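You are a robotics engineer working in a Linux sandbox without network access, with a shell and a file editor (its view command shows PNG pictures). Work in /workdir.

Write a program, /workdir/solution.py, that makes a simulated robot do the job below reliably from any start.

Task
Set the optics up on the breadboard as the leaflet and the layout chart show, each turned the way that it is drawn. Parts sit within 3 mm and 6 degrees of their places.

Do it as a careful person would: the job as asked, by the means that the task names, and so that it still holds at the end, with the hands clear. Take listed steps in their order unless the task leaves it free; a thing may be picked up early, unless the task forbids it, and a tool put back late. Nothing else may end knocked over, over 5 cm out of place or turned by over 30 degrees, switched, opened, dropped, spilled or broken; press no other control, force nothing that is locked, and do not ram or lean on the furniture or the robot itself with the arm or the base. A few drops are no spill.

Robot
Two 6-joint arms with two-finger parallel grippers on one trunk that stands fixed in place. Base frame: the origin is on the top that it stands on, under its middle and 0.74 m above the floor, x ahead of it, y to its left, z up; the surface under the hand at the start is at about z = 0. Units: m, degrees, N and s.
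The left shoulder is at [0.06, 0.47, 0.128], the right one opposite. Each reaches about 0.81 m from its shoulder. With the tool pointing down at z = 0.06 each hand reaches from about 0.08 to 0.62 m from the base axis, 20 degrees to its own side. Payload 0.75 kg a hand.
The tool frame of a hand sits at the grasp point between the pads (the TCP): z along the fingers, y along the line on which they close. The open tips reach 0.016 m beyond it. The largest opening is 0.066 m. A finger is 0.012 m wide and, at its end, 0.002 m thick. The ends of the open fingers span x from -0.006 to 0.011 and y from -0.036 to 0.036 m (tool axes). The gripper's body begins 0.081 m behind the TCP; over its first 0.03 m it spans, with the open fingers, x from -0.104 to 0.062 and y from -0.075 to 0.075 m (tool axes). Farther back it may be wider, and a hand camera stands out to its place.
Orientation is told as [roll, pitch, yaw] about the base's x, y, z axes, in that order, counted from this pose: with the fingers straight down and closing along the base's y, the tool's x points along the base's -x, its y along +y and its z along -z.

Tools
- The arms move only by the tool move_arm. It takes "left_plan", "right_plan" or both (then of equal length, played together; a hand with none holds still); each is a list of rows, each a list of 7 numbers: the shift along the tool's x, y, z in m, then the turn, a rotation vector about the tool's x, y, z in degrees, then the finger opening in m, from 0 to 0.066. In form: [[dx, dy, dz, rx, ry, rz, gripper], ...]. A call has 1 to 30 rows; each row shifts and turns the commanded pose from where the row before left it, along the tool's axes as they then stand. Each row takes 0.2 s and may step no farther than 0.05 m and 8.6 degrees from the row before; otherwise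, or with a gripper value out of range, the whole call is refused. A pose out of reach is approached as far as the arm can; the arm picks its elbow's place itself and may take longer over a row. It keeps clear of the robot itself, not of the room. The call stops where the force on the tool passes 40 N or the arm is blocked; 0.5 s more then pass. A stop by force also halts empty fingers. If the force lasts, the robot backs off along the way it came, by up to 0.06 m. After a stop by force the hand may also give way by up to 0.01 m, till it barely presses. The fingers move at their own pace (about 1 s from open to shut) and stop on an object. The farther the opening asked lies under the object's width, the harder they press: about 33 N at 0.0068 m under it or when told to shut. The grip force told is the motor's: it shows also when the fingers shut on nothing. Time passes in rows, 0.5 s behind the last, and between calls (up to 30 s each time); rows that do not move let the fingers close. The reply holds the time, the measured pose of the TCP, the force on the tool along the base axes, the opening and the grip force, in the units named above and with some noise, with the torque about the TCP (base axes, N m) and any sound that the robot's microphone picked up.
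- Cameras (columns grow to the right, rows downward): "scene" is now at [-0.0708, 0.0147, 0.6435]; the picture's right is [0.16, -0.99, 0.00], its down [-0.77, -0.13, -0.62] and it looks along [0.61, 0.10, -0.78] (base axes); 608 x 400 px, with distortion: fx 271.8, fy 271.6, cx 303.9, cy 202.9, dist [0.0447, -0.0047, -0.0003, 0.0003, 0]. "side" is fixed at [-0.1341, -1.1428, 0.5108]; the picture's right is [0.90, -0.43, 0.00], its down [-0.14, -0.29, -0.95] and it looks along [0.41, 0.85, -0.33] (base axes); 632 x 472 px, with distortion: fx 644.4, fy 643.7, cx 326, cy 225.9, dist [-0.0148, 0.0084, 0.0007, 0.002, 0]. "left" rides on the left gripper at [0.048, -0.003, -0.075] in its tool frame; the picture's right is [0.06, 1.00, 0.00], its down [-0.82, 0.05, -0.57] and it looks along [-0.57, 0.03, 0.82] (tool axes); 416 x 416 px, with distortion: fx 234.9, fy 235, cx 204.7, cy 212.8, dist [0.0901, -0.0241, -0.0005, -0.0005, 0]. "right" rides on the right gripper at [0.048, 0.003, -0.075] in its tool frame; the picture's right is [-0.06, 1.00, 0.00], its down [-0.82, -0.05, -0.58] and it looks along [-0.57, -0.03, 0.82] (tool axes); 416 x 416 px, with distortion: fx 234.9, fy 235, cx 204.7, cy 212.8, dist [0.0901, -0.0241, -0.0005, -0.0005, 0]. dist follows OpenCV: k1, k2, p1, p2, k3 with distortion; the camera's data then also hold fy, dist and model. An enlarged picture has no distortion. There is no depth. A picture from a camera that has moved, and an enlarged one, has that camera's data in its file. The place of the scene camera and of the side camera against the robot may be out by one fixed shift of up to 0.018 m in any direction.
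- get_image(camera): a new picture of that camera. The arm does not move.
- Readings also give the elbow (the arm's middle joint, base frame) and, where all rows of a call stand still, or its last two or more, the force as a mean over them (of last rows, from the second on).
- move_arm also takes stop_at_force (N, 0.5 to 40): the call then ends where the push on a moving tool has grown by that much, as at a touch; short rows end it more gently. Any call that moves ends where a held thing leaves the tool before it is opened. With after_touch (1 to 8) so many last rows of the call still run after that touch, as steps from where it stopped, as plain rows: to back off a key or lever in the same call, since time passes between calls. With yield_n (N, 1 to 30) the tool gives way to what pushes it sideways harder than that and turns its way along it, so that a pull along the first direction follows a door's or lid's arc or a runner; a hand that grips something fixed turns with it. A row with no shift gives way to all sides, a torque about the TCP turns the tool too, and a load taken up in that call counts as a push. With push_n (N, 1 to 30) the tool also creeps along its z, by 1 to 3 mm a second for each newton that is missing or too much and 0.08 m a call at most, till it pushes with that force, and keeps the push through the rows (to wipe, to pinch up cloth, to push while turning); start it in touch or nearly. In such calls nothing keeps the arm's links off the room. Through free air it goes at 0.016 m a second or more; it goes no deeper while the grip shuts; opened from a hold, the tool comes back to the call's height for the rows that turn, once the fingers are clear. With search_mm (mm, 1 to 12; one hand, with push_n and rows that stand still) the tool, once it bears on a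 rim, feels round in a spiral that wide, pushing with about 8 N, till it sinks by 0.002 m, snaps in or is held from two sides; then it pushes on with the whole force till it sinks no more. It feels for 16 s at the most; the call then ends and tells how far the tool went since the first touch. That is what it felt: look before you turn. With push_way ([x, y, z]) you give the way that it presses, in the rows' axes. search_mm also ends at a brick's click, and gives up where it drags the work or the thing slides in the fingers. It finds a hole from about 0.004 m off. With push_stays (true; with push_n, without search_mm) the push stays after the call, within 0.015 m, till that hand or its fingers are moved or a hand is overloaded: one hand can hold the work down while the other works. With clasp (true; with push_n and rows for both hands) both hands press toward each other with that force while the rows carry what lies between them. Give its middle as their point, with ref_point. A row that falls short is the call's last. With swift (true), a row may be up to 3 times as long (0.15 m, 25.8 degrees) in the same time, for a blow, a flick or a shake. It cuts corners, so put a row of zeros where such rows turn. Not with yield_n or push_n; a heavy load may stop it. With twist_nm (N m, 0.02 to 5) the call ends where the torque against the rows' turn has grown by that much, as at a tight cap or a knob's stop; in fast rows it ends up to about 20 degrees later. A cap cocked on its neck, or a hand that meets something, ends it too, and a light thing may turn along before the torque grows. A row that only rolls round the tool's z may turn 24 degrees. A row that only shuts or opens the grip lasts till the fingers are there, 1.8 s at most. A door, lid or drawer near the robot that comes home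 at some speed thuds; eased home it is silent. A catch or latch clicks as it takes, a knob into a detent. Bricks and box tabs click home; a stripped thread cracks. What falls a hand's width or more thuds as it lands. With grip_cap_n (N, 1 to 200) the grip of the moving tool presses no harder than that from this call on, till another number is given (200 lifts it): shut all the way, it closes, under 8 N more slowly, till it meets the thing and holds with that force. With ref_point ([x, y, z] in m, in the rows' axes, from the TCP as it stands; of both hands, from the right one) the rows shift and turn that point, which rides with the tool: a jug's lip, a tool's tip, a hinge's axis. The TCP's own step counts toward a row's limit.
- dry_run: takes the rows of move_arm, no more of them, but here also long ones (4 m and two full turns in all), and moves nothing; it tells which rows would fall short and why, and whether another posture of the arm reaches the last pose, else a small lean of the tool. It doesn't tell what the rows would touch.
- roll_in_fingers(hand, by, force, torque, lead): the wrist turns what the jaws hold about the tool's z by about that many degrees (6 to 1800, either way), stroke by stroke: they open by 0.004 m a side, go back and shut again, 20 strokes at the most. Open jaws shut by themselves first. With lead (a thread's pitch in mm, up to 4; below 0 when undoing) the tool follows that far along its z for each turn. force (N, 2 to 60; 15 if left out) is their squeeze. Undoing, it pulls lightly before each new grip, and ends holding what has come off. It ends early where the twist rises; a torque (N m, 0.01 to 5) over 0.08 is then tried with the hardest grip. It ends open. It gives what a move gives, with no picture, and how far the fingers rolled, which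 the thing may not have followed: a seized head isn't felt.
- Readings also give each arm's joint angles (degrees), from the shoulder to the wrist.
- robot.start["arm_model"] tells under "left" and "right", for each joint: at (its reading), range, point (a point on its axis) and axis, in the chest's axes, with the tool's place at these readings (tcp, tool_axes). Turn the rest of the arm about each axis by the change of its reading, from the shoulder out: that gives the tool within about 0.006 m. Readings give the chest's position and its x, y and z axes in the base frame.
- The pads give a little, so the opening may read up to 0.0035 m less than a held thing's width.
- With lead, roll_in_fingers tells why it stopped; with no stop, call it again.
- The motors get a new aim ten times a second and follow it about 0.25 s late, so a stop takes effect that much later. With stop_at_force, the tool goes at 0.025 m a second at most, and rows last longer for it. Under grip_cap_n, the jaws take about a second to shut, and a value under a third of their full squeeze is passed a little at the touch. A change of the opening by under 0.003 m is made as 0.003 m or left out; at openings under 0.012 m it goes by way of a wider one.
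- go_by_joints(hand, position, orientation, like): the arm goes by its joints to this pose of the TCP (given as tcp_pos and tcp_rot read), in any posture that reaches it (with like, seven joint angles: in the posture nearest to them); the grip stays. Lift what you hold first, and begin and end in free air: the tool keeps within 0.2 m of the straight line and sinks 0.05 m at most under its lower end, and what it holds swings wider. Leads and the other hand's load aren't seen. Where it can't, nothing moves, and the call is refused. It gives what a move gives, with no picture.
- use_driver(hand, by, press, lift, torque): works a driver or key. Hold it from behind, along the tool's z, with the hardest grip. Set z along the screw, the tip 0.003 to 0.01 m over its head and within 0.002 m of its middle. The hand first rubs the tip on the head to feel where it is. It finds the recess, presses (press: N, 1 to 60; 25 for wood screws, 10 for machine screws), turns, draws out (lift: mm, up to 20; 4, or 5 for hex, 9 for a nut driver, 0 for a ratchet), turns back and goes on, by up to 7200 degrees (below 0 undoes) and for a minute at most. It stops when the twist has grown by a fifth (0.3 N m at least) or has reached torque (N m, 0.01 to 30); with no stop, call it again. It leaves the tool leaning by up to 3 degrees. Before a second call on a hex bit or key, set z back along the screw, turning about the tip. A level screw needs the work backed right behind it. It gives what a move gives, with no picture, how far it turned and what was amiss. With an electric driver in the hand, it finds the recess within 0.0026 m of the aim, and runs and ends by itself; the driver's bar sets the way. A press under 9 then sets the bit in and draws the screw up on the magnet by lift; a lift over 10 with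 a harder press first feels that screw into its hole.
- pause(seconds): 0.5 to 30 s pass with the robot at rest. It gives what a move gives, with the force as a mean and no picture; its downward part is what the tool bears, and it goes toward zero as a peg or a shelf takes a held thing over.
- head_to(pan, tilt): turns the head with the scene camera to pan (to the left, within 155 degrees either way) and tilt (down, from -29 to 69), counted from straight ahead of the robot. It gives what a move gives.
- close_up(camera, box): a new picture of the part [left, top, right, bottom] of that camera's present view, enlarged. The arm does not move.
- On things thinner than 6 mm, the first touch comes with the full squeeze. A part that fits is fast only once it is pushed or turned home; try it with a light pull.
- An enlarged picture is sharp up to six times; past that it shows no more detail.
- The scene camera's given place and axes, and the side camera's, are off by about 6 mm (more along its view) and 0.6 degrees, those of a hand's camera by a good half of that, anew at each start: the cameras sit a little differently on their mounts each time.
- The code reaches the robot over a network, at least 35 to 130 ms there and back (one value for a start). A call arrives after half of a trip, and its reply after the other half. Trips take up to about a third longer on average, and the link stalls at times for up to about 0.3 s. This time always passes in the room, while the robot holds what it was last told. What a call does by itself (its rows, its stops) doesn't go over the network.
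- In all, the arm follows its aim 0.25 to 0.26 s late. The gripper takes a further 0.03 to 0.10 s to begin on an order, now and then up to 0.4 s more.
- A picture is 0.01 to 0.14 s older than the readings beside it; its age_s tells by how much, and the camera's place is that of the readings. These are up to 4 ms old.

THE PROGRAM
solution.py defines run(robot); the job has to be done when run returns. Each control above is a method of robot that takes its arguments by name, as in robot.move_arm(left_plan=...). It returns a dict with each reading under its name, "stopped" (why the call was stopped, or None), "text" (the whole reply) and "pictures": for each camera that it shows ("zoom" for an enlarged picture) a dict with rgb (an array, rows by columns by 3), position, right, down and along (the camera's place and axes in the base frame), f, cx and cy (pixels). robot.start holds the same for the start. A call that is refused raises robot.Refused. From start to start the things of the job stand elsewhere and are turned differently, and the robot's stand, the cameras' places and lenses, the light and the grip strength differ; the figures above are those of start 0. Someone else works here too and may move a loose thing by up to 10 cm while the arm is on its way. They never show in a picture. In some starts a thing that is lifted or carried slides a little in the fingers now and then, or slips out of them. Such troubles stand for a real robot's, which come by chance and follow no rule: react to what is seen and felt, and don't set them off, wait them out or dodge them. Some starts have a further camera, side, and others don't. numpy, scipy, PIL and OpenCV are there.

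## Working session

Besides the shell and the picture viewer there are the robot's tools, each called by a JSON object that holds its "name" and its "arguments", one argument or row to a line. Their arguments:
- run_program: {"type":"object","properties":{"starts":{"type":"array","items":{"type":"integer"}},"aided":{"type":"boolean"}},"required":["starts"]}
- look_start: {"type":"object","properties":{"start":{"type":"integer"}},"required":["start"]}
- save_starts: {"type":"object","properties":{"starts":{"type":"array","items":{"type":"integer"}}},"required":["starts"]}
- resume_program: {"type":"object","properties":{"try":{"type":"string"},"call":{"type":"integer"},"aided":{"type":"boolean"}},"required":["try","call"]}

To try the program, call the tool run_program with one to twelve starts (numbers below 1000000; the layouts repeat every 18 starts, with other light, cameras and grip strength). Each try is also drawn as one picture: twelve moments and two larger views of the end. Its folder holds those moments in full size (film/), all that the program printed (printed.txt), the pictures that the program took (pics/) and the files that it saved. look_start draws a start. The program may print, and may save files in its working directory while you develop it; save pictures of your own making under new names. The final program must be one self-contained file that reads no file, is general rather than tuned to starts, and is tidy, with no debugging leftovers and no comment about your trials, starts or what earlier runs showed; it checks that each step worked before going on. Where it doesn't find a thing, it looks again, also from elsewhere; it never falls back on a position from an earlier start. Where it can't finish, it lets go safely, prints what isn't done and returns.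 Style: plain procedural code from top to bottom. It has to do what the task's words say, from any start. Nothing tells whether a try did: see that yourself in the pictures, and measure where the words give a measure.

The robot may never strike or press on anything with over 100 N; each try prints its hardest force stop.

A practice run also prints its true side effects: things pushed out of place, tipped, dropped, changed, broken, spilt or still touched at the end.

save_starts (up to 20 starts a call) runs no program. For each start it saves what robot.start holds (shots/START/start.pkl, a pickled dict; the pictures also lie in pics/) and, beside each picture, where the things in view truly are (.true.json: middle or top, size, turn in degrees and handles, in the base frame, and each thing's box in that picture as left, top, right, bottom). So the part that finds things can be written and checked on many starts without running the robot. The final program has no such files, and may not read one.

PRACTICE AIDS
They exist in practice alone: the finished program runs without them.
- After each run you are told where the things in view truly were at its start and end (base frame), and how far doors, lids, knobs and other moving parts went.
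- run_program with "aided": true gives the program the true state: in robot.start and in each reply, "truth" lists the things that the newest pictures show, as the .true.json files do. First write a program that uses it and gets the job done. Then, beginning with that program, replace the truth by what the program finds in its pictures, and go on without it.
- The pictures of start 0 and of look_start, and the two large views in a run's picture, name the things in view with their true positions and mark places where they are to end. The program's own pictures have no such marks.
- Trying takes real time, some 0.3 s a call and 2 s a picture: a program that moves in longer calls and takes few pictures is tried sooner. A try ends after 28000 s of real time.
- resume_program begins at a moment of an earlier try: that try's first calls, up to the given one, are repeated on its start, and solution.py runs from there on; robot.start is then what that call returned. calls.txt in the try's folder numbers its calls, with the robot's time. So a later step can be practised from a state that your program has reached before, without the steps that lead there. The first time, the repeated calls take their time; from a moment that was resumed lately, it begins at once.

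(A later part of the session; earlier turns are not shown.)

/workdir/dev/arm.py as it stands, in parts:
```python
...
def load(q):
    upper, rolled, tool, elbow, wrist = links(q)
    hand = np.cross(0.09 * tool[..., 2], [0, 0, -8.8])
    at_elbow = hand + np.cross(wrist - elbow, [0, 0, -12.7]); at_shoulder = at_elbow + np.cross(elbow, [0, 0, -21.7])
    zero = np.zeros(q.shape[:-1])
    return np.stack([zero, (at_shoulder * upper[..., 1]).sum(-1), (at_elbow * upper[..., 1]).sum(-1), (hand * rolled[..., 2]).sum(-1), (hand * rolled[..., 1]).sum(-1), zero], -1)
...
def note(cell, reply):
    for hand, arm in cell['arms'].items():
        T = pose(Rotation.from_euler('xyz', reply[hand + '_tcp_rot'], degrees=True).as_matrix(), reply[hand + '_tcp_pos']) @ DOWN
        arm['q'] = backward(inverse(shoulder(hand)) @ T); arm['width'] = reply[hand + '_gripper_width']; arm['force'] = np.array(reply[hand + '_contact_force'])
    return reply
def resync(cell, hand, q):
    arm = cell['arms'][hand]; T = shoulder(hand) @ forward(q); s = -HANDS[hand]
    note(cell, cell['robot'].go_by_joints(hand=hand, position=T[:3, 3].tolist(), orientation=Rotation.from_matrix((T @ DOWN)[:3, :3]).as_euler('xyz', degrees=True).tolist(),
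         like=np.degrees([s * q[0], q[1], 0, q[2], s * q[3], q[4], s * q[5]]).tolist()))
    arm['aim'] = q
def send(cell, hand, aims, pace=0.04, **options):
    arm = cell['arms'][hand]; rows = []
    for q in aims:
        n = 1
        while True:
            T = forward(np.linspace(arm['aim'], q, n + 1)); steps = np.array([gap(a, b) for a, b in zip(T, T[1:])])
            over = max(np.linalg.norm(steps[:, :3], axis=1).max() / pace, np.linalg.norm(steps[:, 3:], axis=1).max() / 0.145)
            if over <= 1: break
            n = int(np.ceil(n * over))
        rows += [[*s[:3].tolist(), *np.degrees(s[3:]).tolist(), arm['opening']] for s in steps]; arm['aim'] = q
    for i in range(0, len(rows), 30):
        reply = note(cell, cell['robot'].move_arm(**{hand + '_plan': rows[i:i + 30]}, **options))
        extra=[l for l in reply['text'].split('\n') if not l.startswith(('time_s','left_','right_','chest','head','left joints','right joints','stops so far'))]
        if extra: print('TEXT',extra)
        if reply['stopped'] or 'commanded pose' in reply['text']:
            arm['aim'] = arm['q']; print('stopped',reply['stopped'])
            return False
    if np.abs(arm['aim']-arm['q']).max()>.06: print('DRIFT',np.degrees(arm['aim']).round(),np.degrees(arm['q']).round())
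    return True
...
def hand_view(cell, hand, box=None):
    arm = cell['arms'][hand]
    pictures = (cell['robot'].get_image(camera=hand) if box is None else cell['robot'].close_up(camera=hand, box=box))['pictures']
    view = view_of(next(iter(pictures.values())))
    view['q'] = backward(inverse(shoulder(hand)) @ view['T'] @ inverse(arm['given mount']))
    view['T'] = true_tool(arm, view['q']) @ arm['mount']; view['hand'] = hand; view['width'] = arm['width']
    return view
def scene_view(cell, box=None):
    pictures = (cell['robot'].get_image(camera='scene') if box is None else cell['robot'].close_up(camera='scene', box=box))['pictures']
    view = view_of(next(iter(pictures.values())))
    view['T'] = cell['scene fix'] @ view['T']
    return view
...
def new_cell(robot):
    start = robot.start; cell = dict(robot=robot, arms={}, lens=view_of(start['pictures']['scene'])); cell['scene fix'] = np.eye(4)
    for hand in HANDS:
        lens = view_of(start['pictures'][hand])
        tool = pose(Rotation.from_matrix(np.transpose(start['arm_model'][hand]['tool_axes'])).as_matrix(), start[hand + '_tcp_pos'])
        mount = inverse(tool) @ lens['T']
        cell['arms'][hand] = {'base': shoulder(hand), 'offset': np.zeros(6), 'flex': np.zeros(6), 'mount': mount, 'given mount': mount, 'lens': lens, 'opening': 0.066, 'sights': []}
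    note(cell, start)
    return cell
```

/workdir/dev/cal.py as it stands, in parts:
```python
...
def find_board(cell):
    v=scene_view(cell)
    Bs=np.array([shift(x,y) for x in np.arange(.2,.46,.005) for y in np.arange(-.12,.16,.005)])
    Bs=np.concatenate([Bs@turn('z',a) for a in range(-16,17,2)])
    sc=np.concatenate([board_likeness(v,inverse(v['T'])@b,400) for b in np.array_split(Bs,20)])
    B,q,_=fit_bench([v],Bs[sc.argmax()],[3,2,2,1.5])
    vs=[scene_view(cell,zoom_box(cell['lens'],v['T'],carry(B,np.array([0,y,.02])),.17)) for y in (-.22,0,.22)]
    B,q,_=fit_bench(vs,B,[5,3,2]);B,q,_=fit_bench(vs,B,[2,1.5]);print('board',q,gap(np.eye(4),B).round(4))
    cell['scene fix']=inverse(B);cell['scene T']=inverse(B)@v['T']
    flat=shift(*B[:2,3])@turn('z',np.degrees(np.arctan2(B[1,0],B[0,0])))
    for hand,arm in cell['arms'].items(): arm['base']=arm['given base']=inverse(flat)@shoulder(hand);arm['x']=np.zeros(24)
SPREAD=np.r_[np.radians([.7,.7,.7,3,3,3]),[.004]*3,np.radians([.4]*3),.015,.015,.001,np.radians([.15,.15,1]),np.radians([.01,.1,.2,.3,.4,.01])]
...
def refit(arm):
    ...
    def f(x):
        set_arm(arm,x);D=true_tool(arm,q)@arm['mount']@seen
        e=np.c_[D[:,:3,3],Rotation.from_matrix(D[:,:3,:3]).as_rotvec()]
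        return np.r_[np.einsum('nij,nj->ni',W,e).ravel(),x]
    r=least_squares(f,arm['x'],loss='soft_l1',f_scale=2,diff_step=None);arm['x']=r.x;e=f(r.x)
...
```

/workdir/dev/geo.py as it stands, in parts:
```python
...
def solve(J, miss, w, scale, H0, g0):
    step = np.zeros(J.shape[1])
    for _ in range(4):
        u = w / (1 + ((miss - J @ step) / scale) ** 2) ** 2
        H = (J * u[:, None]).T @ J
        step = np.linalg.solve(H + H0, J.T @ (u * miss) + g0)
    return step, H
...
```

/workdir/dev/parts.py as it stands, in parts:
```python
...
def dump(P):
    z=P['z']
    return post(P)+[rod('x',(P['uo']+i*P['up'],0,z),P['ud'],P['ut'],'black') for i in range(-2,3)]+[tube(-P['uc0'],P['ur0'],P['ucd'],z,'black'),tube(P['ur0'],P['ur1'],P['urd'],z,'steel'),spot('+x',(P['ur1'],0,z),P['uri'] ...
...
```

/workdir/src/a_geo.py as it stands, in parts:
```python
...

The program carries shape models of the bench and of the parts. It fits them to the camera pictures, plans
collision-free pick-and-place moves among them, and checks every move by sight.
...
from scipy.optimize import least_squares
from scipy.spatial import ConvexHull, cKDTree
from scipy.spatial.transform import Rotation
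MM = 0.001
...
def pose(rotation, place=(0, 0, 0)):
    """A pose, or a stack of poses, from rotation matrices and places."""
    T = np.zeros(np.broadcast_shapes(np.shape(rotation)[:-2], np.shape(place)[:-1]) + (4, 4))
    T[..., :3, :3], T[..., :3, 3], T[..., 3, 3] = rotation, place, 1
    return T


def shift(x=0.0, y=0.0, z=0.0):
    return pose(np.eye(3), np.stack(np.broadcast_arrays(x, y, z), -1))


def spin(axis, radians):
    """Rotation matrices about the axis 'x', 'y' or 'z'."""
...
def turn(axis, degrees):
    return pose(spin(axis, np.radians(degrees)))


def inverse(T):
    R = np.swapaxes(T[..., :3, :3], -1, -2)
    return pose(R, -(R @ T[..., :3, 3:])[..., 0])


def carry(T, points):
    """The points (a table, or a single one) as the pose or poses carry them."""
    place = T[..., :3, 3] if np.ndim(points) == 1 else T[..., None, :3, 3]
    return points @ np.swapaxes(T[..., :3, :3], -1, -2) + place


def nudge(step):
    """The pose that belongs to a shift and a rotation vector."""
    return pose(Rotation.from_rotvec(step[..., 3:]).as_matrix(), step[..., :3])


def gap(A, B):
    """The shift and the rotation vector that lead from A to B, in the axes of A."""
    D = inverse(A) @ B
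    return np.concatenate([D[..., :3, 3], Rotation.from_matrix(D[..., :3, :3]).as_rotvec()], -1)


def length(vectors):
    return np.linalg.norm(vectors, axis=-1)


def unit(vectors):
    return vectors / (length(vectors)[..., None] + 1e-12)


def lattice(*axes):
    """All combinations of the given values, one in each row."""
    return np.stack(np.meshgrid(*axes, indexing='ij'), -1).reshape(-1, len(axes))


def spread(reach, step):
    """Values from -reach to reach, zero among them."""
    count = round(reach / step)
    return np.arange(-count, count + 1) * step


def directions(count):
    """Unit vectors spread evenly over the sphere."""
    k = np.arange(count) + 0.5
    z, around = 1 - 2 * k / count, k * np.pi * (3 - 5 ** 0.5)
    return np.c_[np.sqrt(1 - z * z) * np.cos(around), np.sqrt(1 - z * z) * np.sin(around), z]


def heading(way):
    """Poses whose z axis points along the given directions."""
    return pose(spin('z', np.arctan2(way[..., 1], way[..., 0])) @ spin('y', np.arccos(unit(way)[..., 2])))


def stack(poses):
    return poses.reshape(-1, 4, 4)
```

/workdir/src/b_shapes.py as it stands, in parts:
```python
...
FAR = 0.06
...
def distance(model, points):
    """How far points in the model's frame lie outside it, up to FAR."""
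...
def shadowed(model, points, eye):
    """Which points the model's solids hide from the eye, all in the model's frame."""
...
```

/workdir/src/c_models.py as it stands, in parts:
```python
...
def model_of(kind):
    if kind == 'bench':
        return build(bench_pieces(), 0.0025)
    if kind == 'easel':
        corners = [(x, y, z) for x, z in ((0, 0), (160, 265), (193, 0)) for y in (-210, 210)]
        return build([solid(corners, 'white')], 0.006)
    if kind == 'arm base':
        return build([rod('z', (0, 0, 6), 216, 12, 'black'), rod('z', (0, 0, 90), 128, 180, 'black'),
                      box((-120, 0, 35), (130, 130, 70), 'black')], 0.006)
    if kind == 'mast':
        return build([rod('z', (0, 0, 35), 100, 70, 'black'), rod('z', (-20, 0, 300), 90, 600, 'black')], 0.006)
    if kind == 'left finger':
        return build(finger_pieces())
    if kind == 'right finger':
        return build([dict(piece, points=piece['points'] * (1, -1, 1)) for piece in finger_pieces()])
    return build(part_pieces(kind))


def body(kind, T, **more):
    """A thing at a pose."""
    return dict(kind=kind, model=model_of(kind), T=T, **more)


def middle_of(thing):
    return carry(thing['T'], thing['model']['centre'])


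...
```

```bash
cd /workdir/src && sed -i 's/^from scipy.spatial import ConvexHull, cKDTree/from scipy.sparse.csgraph import dijkstra\nfrom scipy.spatial import ConvexHull/' a_geo.py && cat > d_arm.py <<'EOF'
from c_models import *


# ----------------------------------------------------------------------------------------------- the arms

HANDS = {'left': 1, 'right': -1}
DOWN = turn('y', 180)
UPPER_ARM, FOREARM, WRIST = np.array([0.05955, 0, 0.3]), 0.3, 0.1997
FINGERTIP = np.array([3.2, 0, 16.5]) * MM
WIDEST = 0.066
LOWEST = np.radians([-165, -95, 24, -160, 17, -163])
HIGHEST = np.radians([165, 63, 160, 160, 117, 163])
# How far each joint gives way per newton metre, and how far friction holds it back.
SAG = np.radians([0, 0.135, 0.16, 0.68, 0.65, 0])
PLAY = np.radians([0.24, 0.52, 0.42, 0.1, 0.08, 0.35])


class Mishap(Exception):
    """A step did not go as planned; the program looks again and plans anew."""


def links(q):
    """The axes of the upper arm, the forearm and the tool, and the places of the elbow and the wrist."""
    upper = spin('z', q[..., 0]) @ spin('y', q[..., 1])
    fore = upper @ spin('y', q[..., 2]) @ spin('z', q[..., 3])
    elbow = upper @ UPPER_ARM
    return upper, fore, fore @ spin('y', q[..., 4]) @ spin('z', q[..., 5]), elbow, elbow + FOREARM * fore[..., 2]


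def forward(q):
    """The pose of the tool against the shoulder."""
    _, _, tool, _, wrist = links(q)
    return pose(tool, wrist + WRIST * tool[..., 2])


def backward(T):
    """The joint angles for a pose of the tool against the shoulder, with the elbow up."""
    wrist = T[..., :3, 3] - WRIST * T[..., :3, 2]
    upper, bend = length(UPPER_ARM), np.arctan2(UPPER_ARM[0], UPPER_ARM[2])
    reach = length(wrist).clip(0.02, upper + FOREARM)
    q0 = np.arctan2(wrist[..., 1], wrist[..., 0])
    q1 = (np.arctan2(length(wrist[..., :2]), wrist[..., 2]) - bend
          - np.arccos(((reach ** 2 + upper ** 2 - FOREARM ** 2) / (2 * reach * upper)).clip(-1, 1)))
    q2 = np.arccos(((reach ** 2 - upper ** 2 - FOREARM ** 2) / (2 * upper * FOREARM)).clip(-1, 1)) + bend
    R = spin('y', -q1 - q2) @ spin('z', -q0) @ T[..., :3, :3]
    return np.stack([q0, q1, q2, np.arctan2(R[..., 1, 2], R[..., 0, 2]), np.arccos(R[..., 2, 2].clip(-1, 1)),
                     np.arctan2(R[..., 2, 1], -R[..., 2, 0])], -1)


def torques(q):
    """What the arm's own weight puts on each joint."""
    upper, fore, tool, elbow, wrist = links(q)
    at_wrist = np.cross(0.09 * tool[..., 2], [0, 0, -8.8])
    at_elbow = at_wrist + np.cross(wrist - elbow, [0, 0, -12.7])
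    at_shoulder = at_elbow + np.cross(elbow, [0, 0, -21.7])
    zero = np.zeros(q.shape[:-1])
    return np.stack([zero, (at_shoulder * upper[..., 1]).sum(-1), (at_elbow * upper[..., 1]).sum(-1),
                     (at_wrist * fore[..., 2]).sum(-1), (at_wrist * fore[..., 1]).sum(-1), zero], -1)


def shoulder(hand):
    return shift(0.06, 0.47 * HANDS[hand], 0.128)


def tool_at(arm, q):
    """Where the tool truly is when the joints read q."""
    return arm['base'] @ forward(q + arm['offset'] + arm['flex'] * torques(q))


def joints_for(arm, T):
    """What the joints must read for the tool to be truly at T."""
    q = backward(inverse(arm['base']) @ T) - arm['offset']
    return q - arm['flex'] * torques(q)


def reachable(q):
    return ((q > LOWEST) & (q < HIGHEST)).all(-1)


def note(rig, reply):
    """Takes over the readings of a reply."""
    for hand, arm in rig['arms'].items():
        rotation = Rotation.from_euler('xyz', reply[hand + '_tcp_rot'], degrees=True).as_matrix()
        arm['q'] = backward(inverse(shoulder(hand)) @ pose(rotation, reply[hand + '_tcp_pos']) @ DOWN)
        arm['width'] = reply[hand + '_gripper_width']
    return reply


def go_by_joints(rig, arm, q):
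    """Goes to q, and makes sure that the robot's commanded pose is the one that the program counts from."""
    T, side = shoulder(arm['hand']) @ forward(q), -HANDS[arm['hand']]
    angles = Rotation.from_matrix((T @ DOWN)[:3, :3]).as_euler('xyz', degrees=True)
    like = np.degrees([side * q[0], q[1], 0, q[2], side * q[3], q[4], side * q[5]])
    note(rig, rig['robot'].go_by_joints(hand=arm['hand'], position=T[:3, 3].tolist(), orientation=angles.tolist(),
                                        like=like.tolist()))
    arm['aim'] = q


def send(rig, arm, aims, pace=0.04):
    """Leads the commanded joint angles through the aims, in rows of at most `pace` metres."""
    rows = []
    for q in aims:
        count, excess = 1, np.inf
        while excess > 1:
            T = forward(np.linspace(arm['aim'], q, count + 1))
            steps = gap(T[:-1], T[1:])
            excess = max(length(steps[:, :3]).max() / pace, length(steps[:, 3:]).max() / min(0.145, 8 * pace))
            count = int(np.ceil(count * excess))
        rows += [[*step[:3].tolist(), *np.degrees(step[3:]).tolist(), float(arm['opening'])] for step in steps]
        arm['aim'] = q
    for first in range(0, len(rows), 30):
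        reply = note(rig, rig['robot'].move_arm(**{arm['hand'] + '_plan': rows[first:first + 30]}))
        if reply['stopped'] or 'commanded pose' in reply['text']:
            arm['aim'] = arm['q']
            raise Mishap(f"the {arm['hand']} arm was stopped: {reply['stopped']}")


def aim_for(q, coming_from):
    """The command that brings the soft joints to rest at q."""
    return q - SAG * torques(q) + PLAY * ((q - coming_from) / np.radians(0.3)).clip(-1, 1)


def follow(rig, arm, path, pace=0.04):
    send(rig, arm, aim_for(np.array(path), np.array([arm['q'], *path[:-1]])), pace)


def glide(rig, arm, T, pace=0.012):
    """Moves the tool to T in a straight line."""
    start = tool_at(arm, arm['q'])
    way = gap(start, T)
    shares = np.linspace(0, 1, int(length(way[:3]) / 0.02) + 2)[1:]
    follow(rig, arm, joints_for(arm, start @ nudge(shares[:, None] * way)), pace)


def settle(rig, arm, T, point, sideways, upright=0.002):
    """Brings a point of the tool to where T has it. The wrist, which sticks least, does the fine work."""
    target, push = joints_for(arm, T), np.zeros(6)
    for _ in range(10):
        here = carry(tool_at(arm, arm['q']), point)
        miss = carry(T, point) - here
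        if length(miss[:2]) < sideways and abs(miss[2]) < upright:
            return True
        if abs(miss[2]) > upright or length(miss[:2]) > 0.004:
            aim = aim_for(target, arm['q']) + push
            push += 0.4 * (target - arm['q'])
        else:
            lever = (carry(tool_at(arm, arm['q'] + 1e-4 * np.eye(6)[3:5]), point) - here)[:, :2] * 1e4
            aim = arm['aim'].copy()
            aim[3:5] += 0.7 * np.linalg.solve(lever @ lever.T + 0.002 * np.eye(2), lever @ miss[:2])
        send(rig, arm, [aim, aim])
    return False


def set_fingers(rig, arm, opening):
    arm['opening'] = min(opening, WIDEST)
    send(rig, arm, [arm['aim']])


# ------------------------------------------------------------------------------------------- keeping clear

def hand_balls():
    """Balls that fill the gripper: x, y, z, radius, and the share of the opening by which each moves along y."""
    balls = []
    for z, x0, x1, inner, outer in ((15.5, -2, 8.4, 0, 1.8), (11, -4, 9.3, 0.6, 3.9), (5, -6, 10.5, 1.2, 6.6),
                                    (-2, -9, 12, 2, 9.8), (-10, -12, 13.5, 2.8, 13.4), (-20, -16, 16, 3.5, 18.5),
                                    (-31, -21, 19, 4, 24), (-43, -27, 26, 4, 27), (-56, -31, 31, 4, 29),
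                                    (-71, -24, 24, 3, 30)):
        radius = (outer - inner) / 2
        for x in np.linspace(x0 + radius, x1 - radius, 3):
            balls += [(x, side * (inner + radius), z, radius, side / 2) for side in (1, -1)]
    balls += [(x, y, -91, 15, 0) for x, y in lattice((-21, 0, 21), np.linspace(-64, 64, 7))]
    balls += [(x, y, -122, 24, 0) for x, y in lattice((-91, -72), (-8, 8))]
    balls += [(51, 0, -80, 18, 0), (40, 0, -100, 16, 0), (-48, 0, -108, 20, 0), (0, 0, -130, 38, 0),
              (0, 0, -165, 42, 0), (0, 0, -200, 45, 0)]
    return np.array(balls) * (MM, MM, MM, MM, 1)


BALLS = hand_balls()


def hand_points(tools, opening):
    """The middles of the gripper's balls, for each pose of the tool."""
    across = np.multiply.outer(np.broadcast_to(opening, len(tools)), BALLS[:, 4])
    return carry(tools, BALLS[:, :3]) + across[..., None] * tools[:, None, :3, 1]


def clearances(points, radii, things):
    """The least gap that each set of balls leaves to each thing and, in the last column, to the table."""
    room = np.full((len(points), len(things) + 1), FAR)
    room[:, -1] = (points[..., 2] - radii).min(1).clip(None, FAR)
    low, high = points.min(1), points.max(1)
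    for i, thing in enumerate(things):
        corners = carry(thing['T'], thing['model']['corners'])
        near = np.flatnonzero(((low < corners.max(0) + FAR) & (high > corners.min(0) - FAR)).all(1))
        if len(near):
            away = distance(thing['model'], carry(inverse(thing['T']), points[near]))
            room[near, i] = np.where(away < FAR - MM, away - radii, FAR).min(1)
    return room


def outline_of(kind):
    """A few points that cover a part's surface."""
    model = model_of(kind)
    return np.r_[model['skin']['at'][::10], model['edges']['at'][::12]]


def surroundings(rig, but=None):
    """All that stands or lies about."""
    return rig['fixtures'] + [part for part in rig['parts'] if part is not but and part['T'] is not None]


def arm_room(rig, arm, q):
    """For each posture: the least gap that the arm and its load leave, and the height of their lowest point."""
    tools, held = tool_at(arm, q), arm['held']
    _, _, _, elbow, wrist = links(q + arm['offset'])
    forearm = carry(arm['base'], np.stack([wrist + share * (elbow - wrist) for share in (0.2, 0.4, 0.6)], 1))
    points, radii = [hand_points(tools, arm['width']), forearm], [BALLS[:, 3], np.full(3, 0.04)]
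    if held:
        points.append(carry(tools @ arm['grip'], outline_of(held['kind'])))
        radii.append(np.zeros(points[-1].shape[1]))
    points, radii = np.concatenate(points, 1), np.concatenate(radii)
    return clearances(points, radii, surroundings(rig, held)).min(1), (points[..., 2] - radii).min(1)


def route(rig, arm, goal):
    """Postures that lead to the goal well clear of everything, and high above the parts where that is possible."""
    ends = np.array([arm['q'], goal])
    tools = tool_at(arm, ends)
    inward = unit((arm['base'][:3, 3] - tools[:, :3, 3]) * (1, 1, 0))
    raised = np.concatenate([joints_for(arm, shift(*(pull * inward + (0, 0, rise)).T) @ tools)
                             for pull, rise in lattice((0, 0.03, 0.08, -0.06), (0.03, 0.07, 0.12, 0.2))])
    random = np.random.default_rng(0)
    between = ends[0] + random.random((30, 1)) * (ends[1] - ends[0]) + random.normal(0, 0.2, (30, 6))
    others = np.r_[raised, between - (0, 0.4, -0.2, 0, 0, 0), [parked(arm)]]
    others = others[reachable(others)]
    nodes = np.r_[ends, others[arm_room(rig, arm, others)[0] > 0.004]]
    room, height = arm_room(rig, arm, nodes)
    place = tool_at(arm, nodes)[:, :3, 3]
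    lowness = (0.135 - np.minimum.outer(height, height)).clip(0)
    cost = (0.1 + np.abs(nodes - nodes[:, None]).max(-1)
            + 300 * lowness * length((place - place[:, None])[..., :2]))
    passed = set()
    while True:
        total, before = dijkstra(cost, indices=0, return_predecessors=True)
        if np.isinf(total[1]):
            raise Mishap(f"the {arm['hand']} arm has no free way")
        path = [1]
        while path[0] != 0:
            path.insert(0, before[path[0]])
        for a, b in set(zip(path, path[1:])) - passed:
            q = np.linspace(nodes[a], nodes[b], int(np.abs(nodes[a] - nodes[b]).max() / 0.025) + 2)
            from_ends = length(tool_at(arm, q)[:, None, :3, 3] - place[:2])
            needed = (room[:2] - 0.0015 + 0.12 * from_ends).min(1).clip(None, 0.018)
            if reachable(q[len(q) // 2]) and (arm_room(rig, arm, q)[0] > needed).all():
                passed.add((a, b))
            else:
                cost[a, b] = cost[b, a] = np.inf
        if set(zip(path, path[1:])) <= passed:
            return nodes[path[1:]]


def travel(rig, arm, goal):
    path = route(rig, arm, goal)
    aims = aim_for(path, np.r_[[arm['q']], path[:-1]])
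    send(rig, arm, np.repeat(aims, 2, axis=0)[:-1])
    arm['parked'] = False


def parked(arm):
    return backward(shift(0.24, 0.04 * HANDS[arm['hand']], 0.17) @ DOWN)


def park(rig, arm):
    """Takes the arm out of the other one's way and out of the scene camera's view."""
    if not arm['parked']:
        travel(rig, arm, parked(arm))
        arm['parked'] = True
EOF
cat > e_vision.py <<'EOF'
from d_arm import *


# --------------------------------------------------------------------------------------------------- views

def view_of(picture):
    axes = Rotation.from_matrix(np.stack([picture['right'], picture['down'], picture['along']], 1)).as_matrix()
    return dict(rgb=picture['rgb'], T=pose(axes, picture['position']), k=picture.get('dist', (0, 0))[:2],
                f=np.array([picture['f'], picture.get('fy', picture['f'])]),
                c=np.array([picture['cx'], picture['cy']]), screens=[])


def eye_of(view):
    return view['T'][:3, 3]


def pixels(view, points):
    """Where points in the camera's frame show in the picture."""
    xy = points[..., :2] / np.maximum(points[..., 2:], 0.001)
    if view['k'][0]:
        r2 = np.minimum((xy * xy).sum(-1, keepdims=True), 2.5)
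        xy = xy * (1 + view['k'][0] * r2 + view['k'][1] * r2 * r2)
    return xy * view['f'] + view['c']


def project(view, points):
    return pixels(view, carry(inverse(view['T']), points))


def inside(view, uv, margin=2):
    rows, columns = view['rgb'].shape[:2]
    return ((uv > margin) & (uv < (columns - 1 - margin, rows - 1 - margin))).all(-1)


def sample(image, uv):
    uv = uv.astype('f4')
    return cv2.remap(image, uv[..., 0], uv[..., 1], cv2.INTER_LINEAR, borderMode=cv2.BORDER_REPLICATE)


def pixels_per_metre(view, point):
    return view['f'][0] / max(0.01, carry(inverse(view['T']), point)[2])


def take_picture(rig, camera, window=None):
    robot = rig['robot']
    reply = robot.get_image(camera=camera) if window is None else robot.close_up(camera=camera, box=window)
    return dict(view_of(next(iter(reply['pictures'].values()))), camera=camera)


def window_round(lens, point, radius):
    """The part of a camera's picture that shows a ball of this radius round the point."""
    rows, columns = lens['rgb'].shape[:2]
    half = np.clip(radius * pixels_per_metre(lens, point), rows / 12, rows / 2) * np.array([columns / rows, 1])
    middle = np.clip(project(lens, point), half, (columns, rows) - half)
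    return [*(middle - half).tolist(), *(middle + half).tolist()]


def scene_view(rig, point=None, radius=0.0):
    """A picture from the scene camera, enlarged round the point if one is given."""
    view = take_picture(rig, 'scene', None if point is None else window_round(rig['lens'], point, radius))
    return dict(view, T=rig['scene fix'] @ view['T'])


def fingers_at(tool, width):
    return [body(hand + ' finger', tool @ shift(y=side * width / 2)) for hand, side in HANDS.items()]


def posed(arm, view):
    """A hand camera's view with the pose that the arm's calibration gives it."""
    tool = tool_at(arm, view['q'])
    view.update(tool=tool, T=tool @ arm['mount'], screens=fingers_at(tool, view['width']))
    return view


def hand_view(rig, arm, point=None, radius=0.0):
    """A picture from a hand camera, enlarged round the point if one is given."""
    lens = dict(arm['lens'], T=tool_at(arm, arm['q']) @ arm['mount'])
    view = take_picture(rig, arm['hand'], None if point is None else window_round(lens, point, radius))
    arm['q'] = backward(inverse(shoulder(arm['hand'])) @ view['T'] @ inverse(arm['given mount']))
    return posed(arm, dict(view, q=arm['q'], width=arm['width']))


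# --------------------------------------------------------------------------------- fitting models to edges

def facing_edges(model, eye):
    """The edge points that make an outline or a crease toward an eye in the model's frame."""
    edges = model['edges']
    rays = unit(eye - edges['at'])
    left, right = (edges['left'] * rays).sum(1), (edges['right'] * rays).sum(1)
    return np.flatnonzero((left * right < 0) | (edges['sharp'] & (left > 0.1) & (right > 0.1)))


def in_sight(view, points, things):
    """Which points the view shows, with the things and the robot's fingers in the way."""
    seen, eye = inside(view, project(view, points)), eye_of(view)
    rays = unit(points - eye)
    for thing in [*view['screens'], *things]:
        toward = middle_of(thing) - eye
        k = np.flatnonzero(seen & (toward @ toward - (rays @ toward) ** 2 < thing['model']['radius'] ** 2))
        if len(k):
            back = inverse(thing['T'])
            seen[k] = ~shadowed(thing['model'], carry(back, points[k]), carry(back, eye))
    return seen


def visible_edges(thing, view, others):
    edges = thing['model']['edges']
    k = facing_edges(thing['model'], carry(inverse(thing['T']), eye_of(view)))
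    return k[in_sight(view, carry(thing['T'], edges['at'][k] + edges['lift'][k]), [thing, *others])]


def edge_normals(view, points, ways):
    """Pixels and normals, in the picture, of edges that are given in the camera's frame."""
    uv = pixels(view, points)
    along = unit(pixels(view, points + ways * 1e-4) - uv)
    return uv, along[..., ::-1] * (-1, 1)


def slopes(view):
    """The picture's gradients, on a scale that treats dark and bright things more alike."""
    if 'slopes' not in view:
        soft = cv2.GaussianBlur(np.sqrt(view['rgb'].astype('f4') + 8) * 16, (0, 0), 0.8)
        view['slopes'] = cv2.Sobel(soft, -1, 1, 0, scale=1 / 8), cv2.Sobel(soft, -1, 0, 1, scale=1 / 8)
    return view['slopes']


def edge_strength(gx, gy, nx, ny):
    """The gradient across an edge with this normal, and how surely it is such an edge."""
    across = np.sqrt(((gx * nx + gy * ny) ** 2).mean(-1))
    surplus = (across - np.sqrt(((gy * nx - gx * ny) ** 2).mean(-1))).clip(0)
    return across, surplus ** 2 / (surplus ** 2 + 2.5 ** 2)


def find_edges(view, uv, normal, reach):
    """How far along each normal the picture has its likeliest edge, and how sure that is."""
    offsets = np.arange(-np.ceil(reach) - 1, np.ceil(reach) + 1.1)
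    line = uv[:, None] + offsets[:, None] * normal[:, None]
    gx, gy = [sample(slope, line) for slope in slopes(view)]
    across, sure = edge_strength(gx, gy, normal[:, :1, None], normal[:, 1:, None])
    middle = across[:, 1:-1]
    sure = sure[:, 1:-1] * ((middle >= across[:, :-2]) & (middle > across[:, 2:]))
    best = (sure * np.sqrt(middle) * np.exp(-(offsets[1:-1] / reach) ** 2)).argmax(1)
    rows = np.arange(len(uv))
    a, b, c = across[rows, best], across[rows, best + 1], across[rows, best + 2]
    return offsets[best + 1] + (0.5 * (a - c) / np.minimum(a + c - 2 * b, -1e-6)).clip(-0.5, 0.5), sure[rows, best]


def edge_terms(thing, k, view, reach):
    """For the edge points k: how a small motion of the thing moves them, how far they miss, and their weights."""
    edges, M = thing['model']['edges'], inverse(view['T']) @ thing['T']
    points = carry(M, edges['at'][k])
    uv, normal = edge_normals(view, points, edges['way'][k] @ M[:3, :3].T)
    miss, sure = find_edges(view, uv, normal, reach)
    pull = np.stack([((pixels(view, points + M[:3, i] * 1e-5) - uv) * normal).sum(1) * 1e5 for i in range(3)], 1)
    return np.c_[pull, np.cross(edges['at'][k], pull)], miss, sure, edges['weight'][k] / 3


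def fit(thing, views, others, reaches, prior=None):
    """Moves a thing till its edges lie on those in the views, searching so many pixels in each round.

    The prior is a pose and the inverse covariance of a small motion from it. The result tells what share of the
    visible edges was found, and how firmly they fix the pose.
    """
    thing = dict(thing, share=0.0, firmness=np.zeros((6, 6)))
    anchor, stiffness = prior or (thing['T'], np.diag([1e3] * 3 + [1.0] * 3))
    for count, reach in enumerate(reaches):
        if count % 3 == 0:
            shown = [(visible_edges(thing, view, others), view) for view in views]
        terms = [edge_terms(thing, k, view, reach) for k, view in shown if len(k) > 4]
        if not terms:
            break
        J, miss, sure, weight = map(np.concatenate, zip(*terms))
        step, home = np.zeros(6), stiffness @ gap(thing['T'], anchor)
        for _ in range(4):
            trust = sure * weight / (1 + ((miss - J @ step) / max(reach / 2, 0.7)) ** 2) ** 2
            firmness = (J.T * trust) @ J
            step = np.linalg.solve(firmness + stiffness, J.T @ (trust * miss) + home)
        found = sure * (np.abs(miss - J @ step) < 1)
        thing.update(T=thing['T'] @ nudge(step), share=np.average(found, weights=weight), firmness=firmness)
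    return thing
EOF
cat > f_calibrate.py <<'EOF'
from e_vision import *


# --------------------------------------------------------------- finding the board and calibrating the arms

# Likely sizes of an arm's errors: joint offsets, the camera's mount, the base's place, and flex under load.
ERROR_SIZES = np.r_[np.radians([0.7, 0.7, 0.7, 3, 3, 3]), [0.004] * 3, np.radians([0.4] * 3), 0.015, 0.015, 0.001,
                    np.radians([0.15, 0.15, 1]), np.radians([0.01, 0.1, 0.2, 0.3, 0.4, 0.01])]
# Poses of the left hand from which it looks at the board: place, turn and lean. The right hand's are mirrored.
BOARD_LOOKS = [(-0.1, 0.13, 0.22, -50, 0), (-0.03, 0.2, 0.19, -140, 15), (0, 0.1, 0.2, 170, 25),
               (-0.08, 0.02, 0.19, -100, -15), (-0.06, 0.12, 0.2, 0, 30), (0, 0.05, 0.2, 60, 10),
               (-0.06, 0.25, 0.2, -20, -5), (-0.14, 0.05, 0.19, 10, 0)]


def new_rig(robot):
    """All that the program knows about the robot and the room."""
    start = robot.start
    rig = {'robot': robot, 'arms': {}, 'parts': [], 'fixtures': [], 'scene fix': np.eye(4), 'white': {}}
    for hand in HANDS:
        lens = view_of(start['pictures'][hand])
        axes = Rotation.from_matrix(np.transpose(start['arm_model'][hand]['tool_axes'])).as_matrix()
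        mount = inverse(pose(axes, start[hand + '_tcp_pos'])) @ lens['T']
        rig['arms'][hand] = {'hand': hand, 'lens': lens, 'given mount': mount, 'given base': shoulder(hand),
                             'opening': WIDEST, 'held': None, 'parked': True}
        set_errors(rig['arms'][hand], np.zeros(len(ERROR_SIZES)))
    note(rig, start)
    return rig


def set_errors(arm, errors):
    offset, mount, base, flex = np.split(errors * ERROR_SIZES, 4)
    arm.update(errors=errors, offset=offset, mount=arm['given mount'] @ nudge(mount),
               base=arm['given base'] @ nudge(base), flex=flex)


def board_marks():
    """Points on the board's red lines, white labels and black holes."""
    marks = {'red': [], 'white': [], 'black': []}
    for piece in model_of('bench')['pieces']:
        if piece['facing'] is not None and piece['paint'] in marks:
            size = np.ptp(piece['points'], axis=0)
            along = spread(max(0, size.max() / 2 - 0.005), 0.008)[:, None] * (size == size.max())
            marks[piece['paint']].append(piece['points'].mean(0) + along)
    return {paint: np.concatenate(points).astype('f4') for paint, points in marks.items()}


def board_likeness(view, poses, scale):
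    """How well the board's marks match the picture, for each pose of the board; scale is in pixels per metre."""
    rgb = view['rgb'].astype('f4')
    grey = rgb.mean(2)
    red = ((rgb[..., 0] - rgb[..., 1:].max(2)) / (rgb[..., 0] + 20) * 3).clip(0, 1)
    light = cv2.GaussianBlur(grey, (0, 0), scale * 0.0015) / (cv2.GaussianBlur(grey, (0, 0), scale * 0.012) + 5)
    cues = dict(red=cv2.dilate(red, np.ones((3, 3))), white=(3 * light - 3).clip(-1, 1),
                black=(3 - 3 * light).clip(-0.3, 1))
    marks, scores = board_marks(), []
    for some in np.array_split((inverse(view['T']) @ poses).astype('f4'), len(poses) // 2000 + 1):
        uv = {paint: pixels(view, carry(some, points)) for paint, points in marks.items()}
        scores.append(sum((sample(cues[paint], uv[paint]) * inside(view, uv[paint])).sum(1) for paint in marks))
    return np.concatenate(scores)


def find_board(rig):
    """Finds the board with the scene camera, and makes its frame the frame of everything."""
    rig['lens'] = view = scene_view(rig)
    x, y, facing = lattice(np.arange(0.2, 0.46, 0.005), np.arange(-0.14, 0.18, 0.005), spread(16, 2)).T
    guesses = shift(x, y) @ turn('z', facing)
    board = fit(body('bench', guesses[board_likeness(view, guesses, 400).argmax()]), [view], [], (3, 2, 2, 1.5))
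    views = [scene_view(rig, carry(board['T'], np.array([0, y, 0.02])), 0.17) for y in (-0.22, 0, 0.22)]
    board = fit(board, views, [], (5, 3, 2, 2, 1.5))
    if board['share'] < 0.2:
        raise Mishap('the breadboard is not in sight')
    T = board['T']
    rig['scene fix'] = inverse(T)
    rig['lens'] = dict(view, T=inverse(T) @ view['T'])
    base = inverse(shift(*T[:2, 3]) @ turn('z', np.degrees(np.arctan2(T[1, 0], T[0, 0]))))
    rig['fixtures'] = [body('bench', np.eye(4)), body('mast', base)]
    for hand, arm in rig['arms'].items():
        arm['given base'] = base @ shoulder(hand)
        set_errors(arm, arm['errors'])
        rig['fixtures'].append(body('arm base', arm['base'] @ shift(z=-0.128)))


def sighting(view, board):
    """The camera pose that a fit of the board gives, with weights for how well each direction is known."""
    T = inverse(board['T']) @ view['T']
    about_eye = np.eye(6)
    about_eye[:3, 3:] = np.cross(np.eye(3), T[:3, 3])
    doubt = (np.linalg.inv(board['firmness'] + np.eye(6)) * 1.5 ** 2
             + about_eye @ np.diag([0.0002] * 3 + [0.001] * 3) ** 2 @ about_eye.T)
    return view['q'], inverse(T), np.linalg.inv(np.linalg.cholesky(doubt))


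def fit_arm(arm, sightings):
    """Finds the arm's errors that explain the sightings best."""
    q, seen, weights = map(np.array, zip(*sightings))

    def misses(errors):
        set_errors(arm, errors)
        miss = gap(np.eye(4), tool_at(arm, q) @ arm['mount'] @ seen)
        return np.r_[np.einsum('nij,nj->ni', weights, miss).ravel(), errors]

    set_errors(arm, least_squares(misses, arm['errors'], loss='soft_l1', f_scale=2).x)


def search_board(view, doubt):
    """Fits the board in a view whose direction may be off by so many degrees."""
    turns = lattice(spread(doubt, 0.75), spread(doubt, 0.75), spread(0.6 * doubt, 0.15 * doubt))
    guesses = view['T'] @ pose(Rotation.from_rotvec(turns, degrees=True).as_matrix()) @ inverse(view['T'])
    scores, fits = board_likeness(view, guesses, 1200), []
    for _ in range(3):
        best = scores.argmax()
        scores[np.abs(turns - turns[best])[:, :2].max(1) < 2] = -np.inf
        fits.append(fit(body('bench', guesses[best]), [view], [], (6, 4, 3)))
    return fit(max(fits, key=lambda board: board['share']), [view], [], (2, 1.5, 1.5))


def calibrate(rig, arm):
    """Looks at the board from several sides to learn where the hand truly is. Returns the views."""
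    side, views, sightings = HANDS[arm['hand']], [], []
    for x, y, z, facing, lean in BOARD_LOOKS:
        q = joints_for(arm, shift(x, side * y, z) @ turn('z', side * facing) @ DOWN @ turn('y', lean))
        if not reachable(q) or arm_room(rig, arm, q[None])[0] < 0.025:
            continue
        travel(rig, arm, q)
        note(rig, rig['robot'].pause(seconds=0.5))
        views.append(hand_view(rig, arm))
        board = search_board(views[-1], 10 if len(sightings) < 3 else 4)
        if board['share'] > 0.25:
            sightings.append(sighting(views[-1], board))
            fit_arm(arm, sightings)
    boards = [fit(body('bench', np.eye(4)), [posed(arm, view)], [], (4, 2, 1.5)) for view in views]
    sightings = [sighting(view, board) for view, board in zip(views, boards) if board['share'] > 0.25]
    if len(sightings) < 4:
        raise Mishap(f"the {arm['hand']} hand's camera does not see the board")
    fit_arm(arm, sightings)
    return [posed(arm, view) for view in views]


def fold_arms(rig):
    for arm in rig['arms'].values():
        go_by_joints(rig, arm, backward(shift(z=0.03) @ forward(arm['q'])))
        follow(rig, arm, [parked(arm)])
    note(rig, rig['robot'].head_to(pan=0, tilt=60))


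def table_views(rig):
    """Enlarged scene pictures that together cover the table."""
    lens, views = rig['lens'], []
    rows, columns = lens['rgb'].shape[:2]
    x, y, z = lattice(np.arange(-0.04, 0.68, 0.02), spread(0.66, 0.02), (0, 0.09)).T
    uv = project(lens, carry(rig['fixtures'][1]['T'], np.c_[x, y, z]))
    size = np.array([columns, rows]) / 4.6
    for corner in lattice(np.linspace(0, columns - size[0], 5),
                          np.linspace(max(0, uv[:, 1].min()), min(rows, uv[:, 1].max()) - size[1], 4)):
        if ((uv > corner) & (uv < corner + size)).all(1).sum() > 10:
            view = take_picture(rig, 'scene', [*corner.tolist(), *(corner + size).tolist()])
            views.append(dict(view, T=rig['scene fix'] @ view['T']))
    return views


def look_at(rig, point, earlier=(), arms=None, radius=0.075):
    """Brings a hand camera over the point, from another side than the earlier views had, and takes a picture."""
    way, roll = directions(120), np.arange(0, 360, 30)
    way = way[way[:, 2] > 0.7]
    eyes = point + 0.24 * way
    novelty = np.min([length(way - unit(eye_of(view) - point)) for view in earlier] + [np.full(len(way), 0.6)], 0)
    probes = point + 0.015 * directions(14) + (0, 0, 0.005)
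    things = [thing for thing in surroundings(rig) if length(middle_of(thing) - point) > 0.03]
    cameras = shift(*eyes.T) @ heading(-way)
    open_view = [in_sight(dict(rig['lens'], T=T), probes, things).mean() for T in cameras]
    cameras = stack(cameras[:, None] @ turn('z', roll) @ turn('x', -8))
    merit = np.repeat(4 * novelty + 3 * np.array(open_view) + way[:, 2], len(roll))
    choices = []
    for arm in arms or rig['arms'].values():
        q = joints_for(arm, cameras @ inverse(arm['mount']))
        room, height = arm_room(rig, arm, q)
        effort = 0.3 * np.abs(q - arm['q']).max(1) + arm['parked']
        good = np.flatnonzero(reachable(q) & (room > 0.025) & (height > 0.115))
        choices += [(merit[i] - effort[i], arm['hand'], tuple(q[i])) for i in good]
    if not choices:
        return None
    _, hand, q = max(choices)
    park(rig, other_arm(rig, hand))
    travel(rig, rig['arms'][hand], np.array(q))
    note(rig, rig['robot'].pause(seconds=0.5))
    return hand_view(rig, rig['arms'][hand], point, radius)


def other_arm(rig, hand):
    return rig['arms']['left' if hand == 'right' else 'right']
EOF
cd /workdir; cat > solution.py <<'EOF'
import sys,time,pickle,json,glob; sys.path.insert(0,'/workdir/src')
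from f_calibrate import *
np.set_printoptions(linewidth=200,suppress=True,precision=2)
def slim(v): return {k:(x if k!='screens' else []) for k,x in v.items() if k!='slopes'} if v else None
def run(robot):
    t0=time.time();rig=new_rig(robot);fold_arms(rig);find_board(rig);tiles=table_views(rig)
    base=rig['fixtures'][1]['T'];truth=robot.start['truth'];seen={}
    for t in truth+robot.get_image(camera='scene')['truth']: seen[t['name']+str(np.round(t['centre'],2))]=t
    things=[t for t in seen.values() if t['size'][0]<.2]
    E=[t for t in seen.values() if t['size'][0]>.2][0]
    rig['fixtures']+=[body('easel',base@shift(E['centre'][0]-.1-.01,y)) for y in (-.35,0,.35)]
    t1=time.time();cal=[]
    for arm in rig['arms'].values():
        vs=calibrate(rig,arm);cal+=vs;park(rig,arm)
        print(arm['hand'],len(vs),np.array([fit(body('bench',np.eye(4)),[v],[],(1.5,))['share'] for v in vs]))
    t2=time.time();looks=[]
    for t in sorted(things,key=lambda t:t['centre'][1]):
        X=carry(base,np.array(t['centre']));vs=[]
        for i in range(2 if t['tilt'] or 'dump' in t['name'] else 1):
            try: v=look_at(rig,X,vs)
            except Mishap as e: print(e);v=None
            if v is None: print('no look',t['name']);break
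            vs.append(v)
        looks.append((t,[slim(v) for v in vs]))
    for arm in rig['arms'].values(): park(rig,arm)
    print(len(things),len(tiles),round(t1-t0),round(t2-t1),round(time.time()-t2))
    pickle.dump(dict(arms=rig['arms'],lens=slim(rig['lens']),fix=rig['scene fix'],base=base,tiles=tiles,cal=[slim(v) for v in cal],looks=looks,E=E),open('D.pkl','wb'))
EOF
export OMP_NUM_THREADS=1; python3 -c "import solution"
```

```text
(no output)
```

{"name": "run_program", "arguments": {
  "starts": [1],
  "aided": true
}}

```text
start 1: the program ran to its end; ended at 163 s after 139 calls; force stops 0; side effects: none; picture: runs/011_start1/film.png
truly, at the start (base frame, m): fibre collimator middle [0.179, -0.188, 0.039], turned -129.0 degrees; half-wave plate middle [0.368, 0.291, 0.049], turned -112.0 degrees; brass iris middle [0.347, -0.333, 0.017], turned -43.0 degrees; silver mirror middle [0.228, 0.274, 0.018], turned 66.0 degrees; silver mirror middle [0.495, -0.16, 0.029], turned -20.0 degrees; silver mirror middle [0.339, 0.18, 0.017], turned -95.0 degrees; quarter-wave plate middle [0.252, -0.196, 0.053], turned 125.0 degrees; focusing lens middle [0.495, -0.014, 0.053], turned 63.0 degrees; red photodiode middle [0.204, 0.384, 0.047], turned -84.0 degrees; beam dump middle [0.2, -0.088, 0.039], turned -100.0 degrees; optical isolator middle [0.493, -0.433, 0.013], turned -34.0 degrees; splitter cube middle [0.175, 0.076, 0.015], turned -33.0 degrees; vapour cell middle [0.175, -0.287, 0.014], turned 176.0 degrees; magnetic shield middle [0.525, 0.36, 0.017], turned 91.0 degrees; filter block middle [0.165, -0.353, 0.018], turned -136.0 degrees; layout chart middle [0.641, -0.299, 0.133], turned -90.0 degrees
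truly, at the end (base frame, m): fibre collimator middle [0.179, -0.188, 0.039], turned -129.0 degrees; half-wave plate middle [0.368, 0.291, 0.049], turned -112.0 degrees; brass iris middle [0.347, -0.333, 0.017], turned -43.0 degrees; silver mirror middle [0.228, 0.274, 0.018], turned 66.0 degrees; silver mirror middle [0.495, -0.16, 0.029], turned -20.0 degrees; silver mirror middle [0.339, 0.18, 0.017], turned -95.0 degrees; quarter-wave plate middle [0.252, -0.196, 0.053], turned 125.0 degrees; focusing lens middle [0.495, -0.014, 0.053], turned 63.0 degrees; red photodiode middle [0.204, 0.384, 0.047], turned -84.0 degrees; beam dump middle [0.2, -0.088, 0.039], turned -100.0 degrees; optical isolator middle [0.493, -0.433, 0.013], turned -34.0 degrees; splitter cube middle [0.175, 0.076, 0.015], turned -33.0 degrees; vapour cell middle [0.175, -0.287, 0.014], turned 176.0 degrees; magnetic shield middle [0.525, 0.36, 0.017], turned 91.0 degrees; filter block middle [0.165, -0.353, 0.018], turned -136.0 degrees
left 7 [0.55 0.6  0.65 0.63 0.64 0.59 0.59]
right 8 [0.66 0.65 0.71 0.66 0.72 0.69 0.69 0.68]
15 20 16 30 27
```

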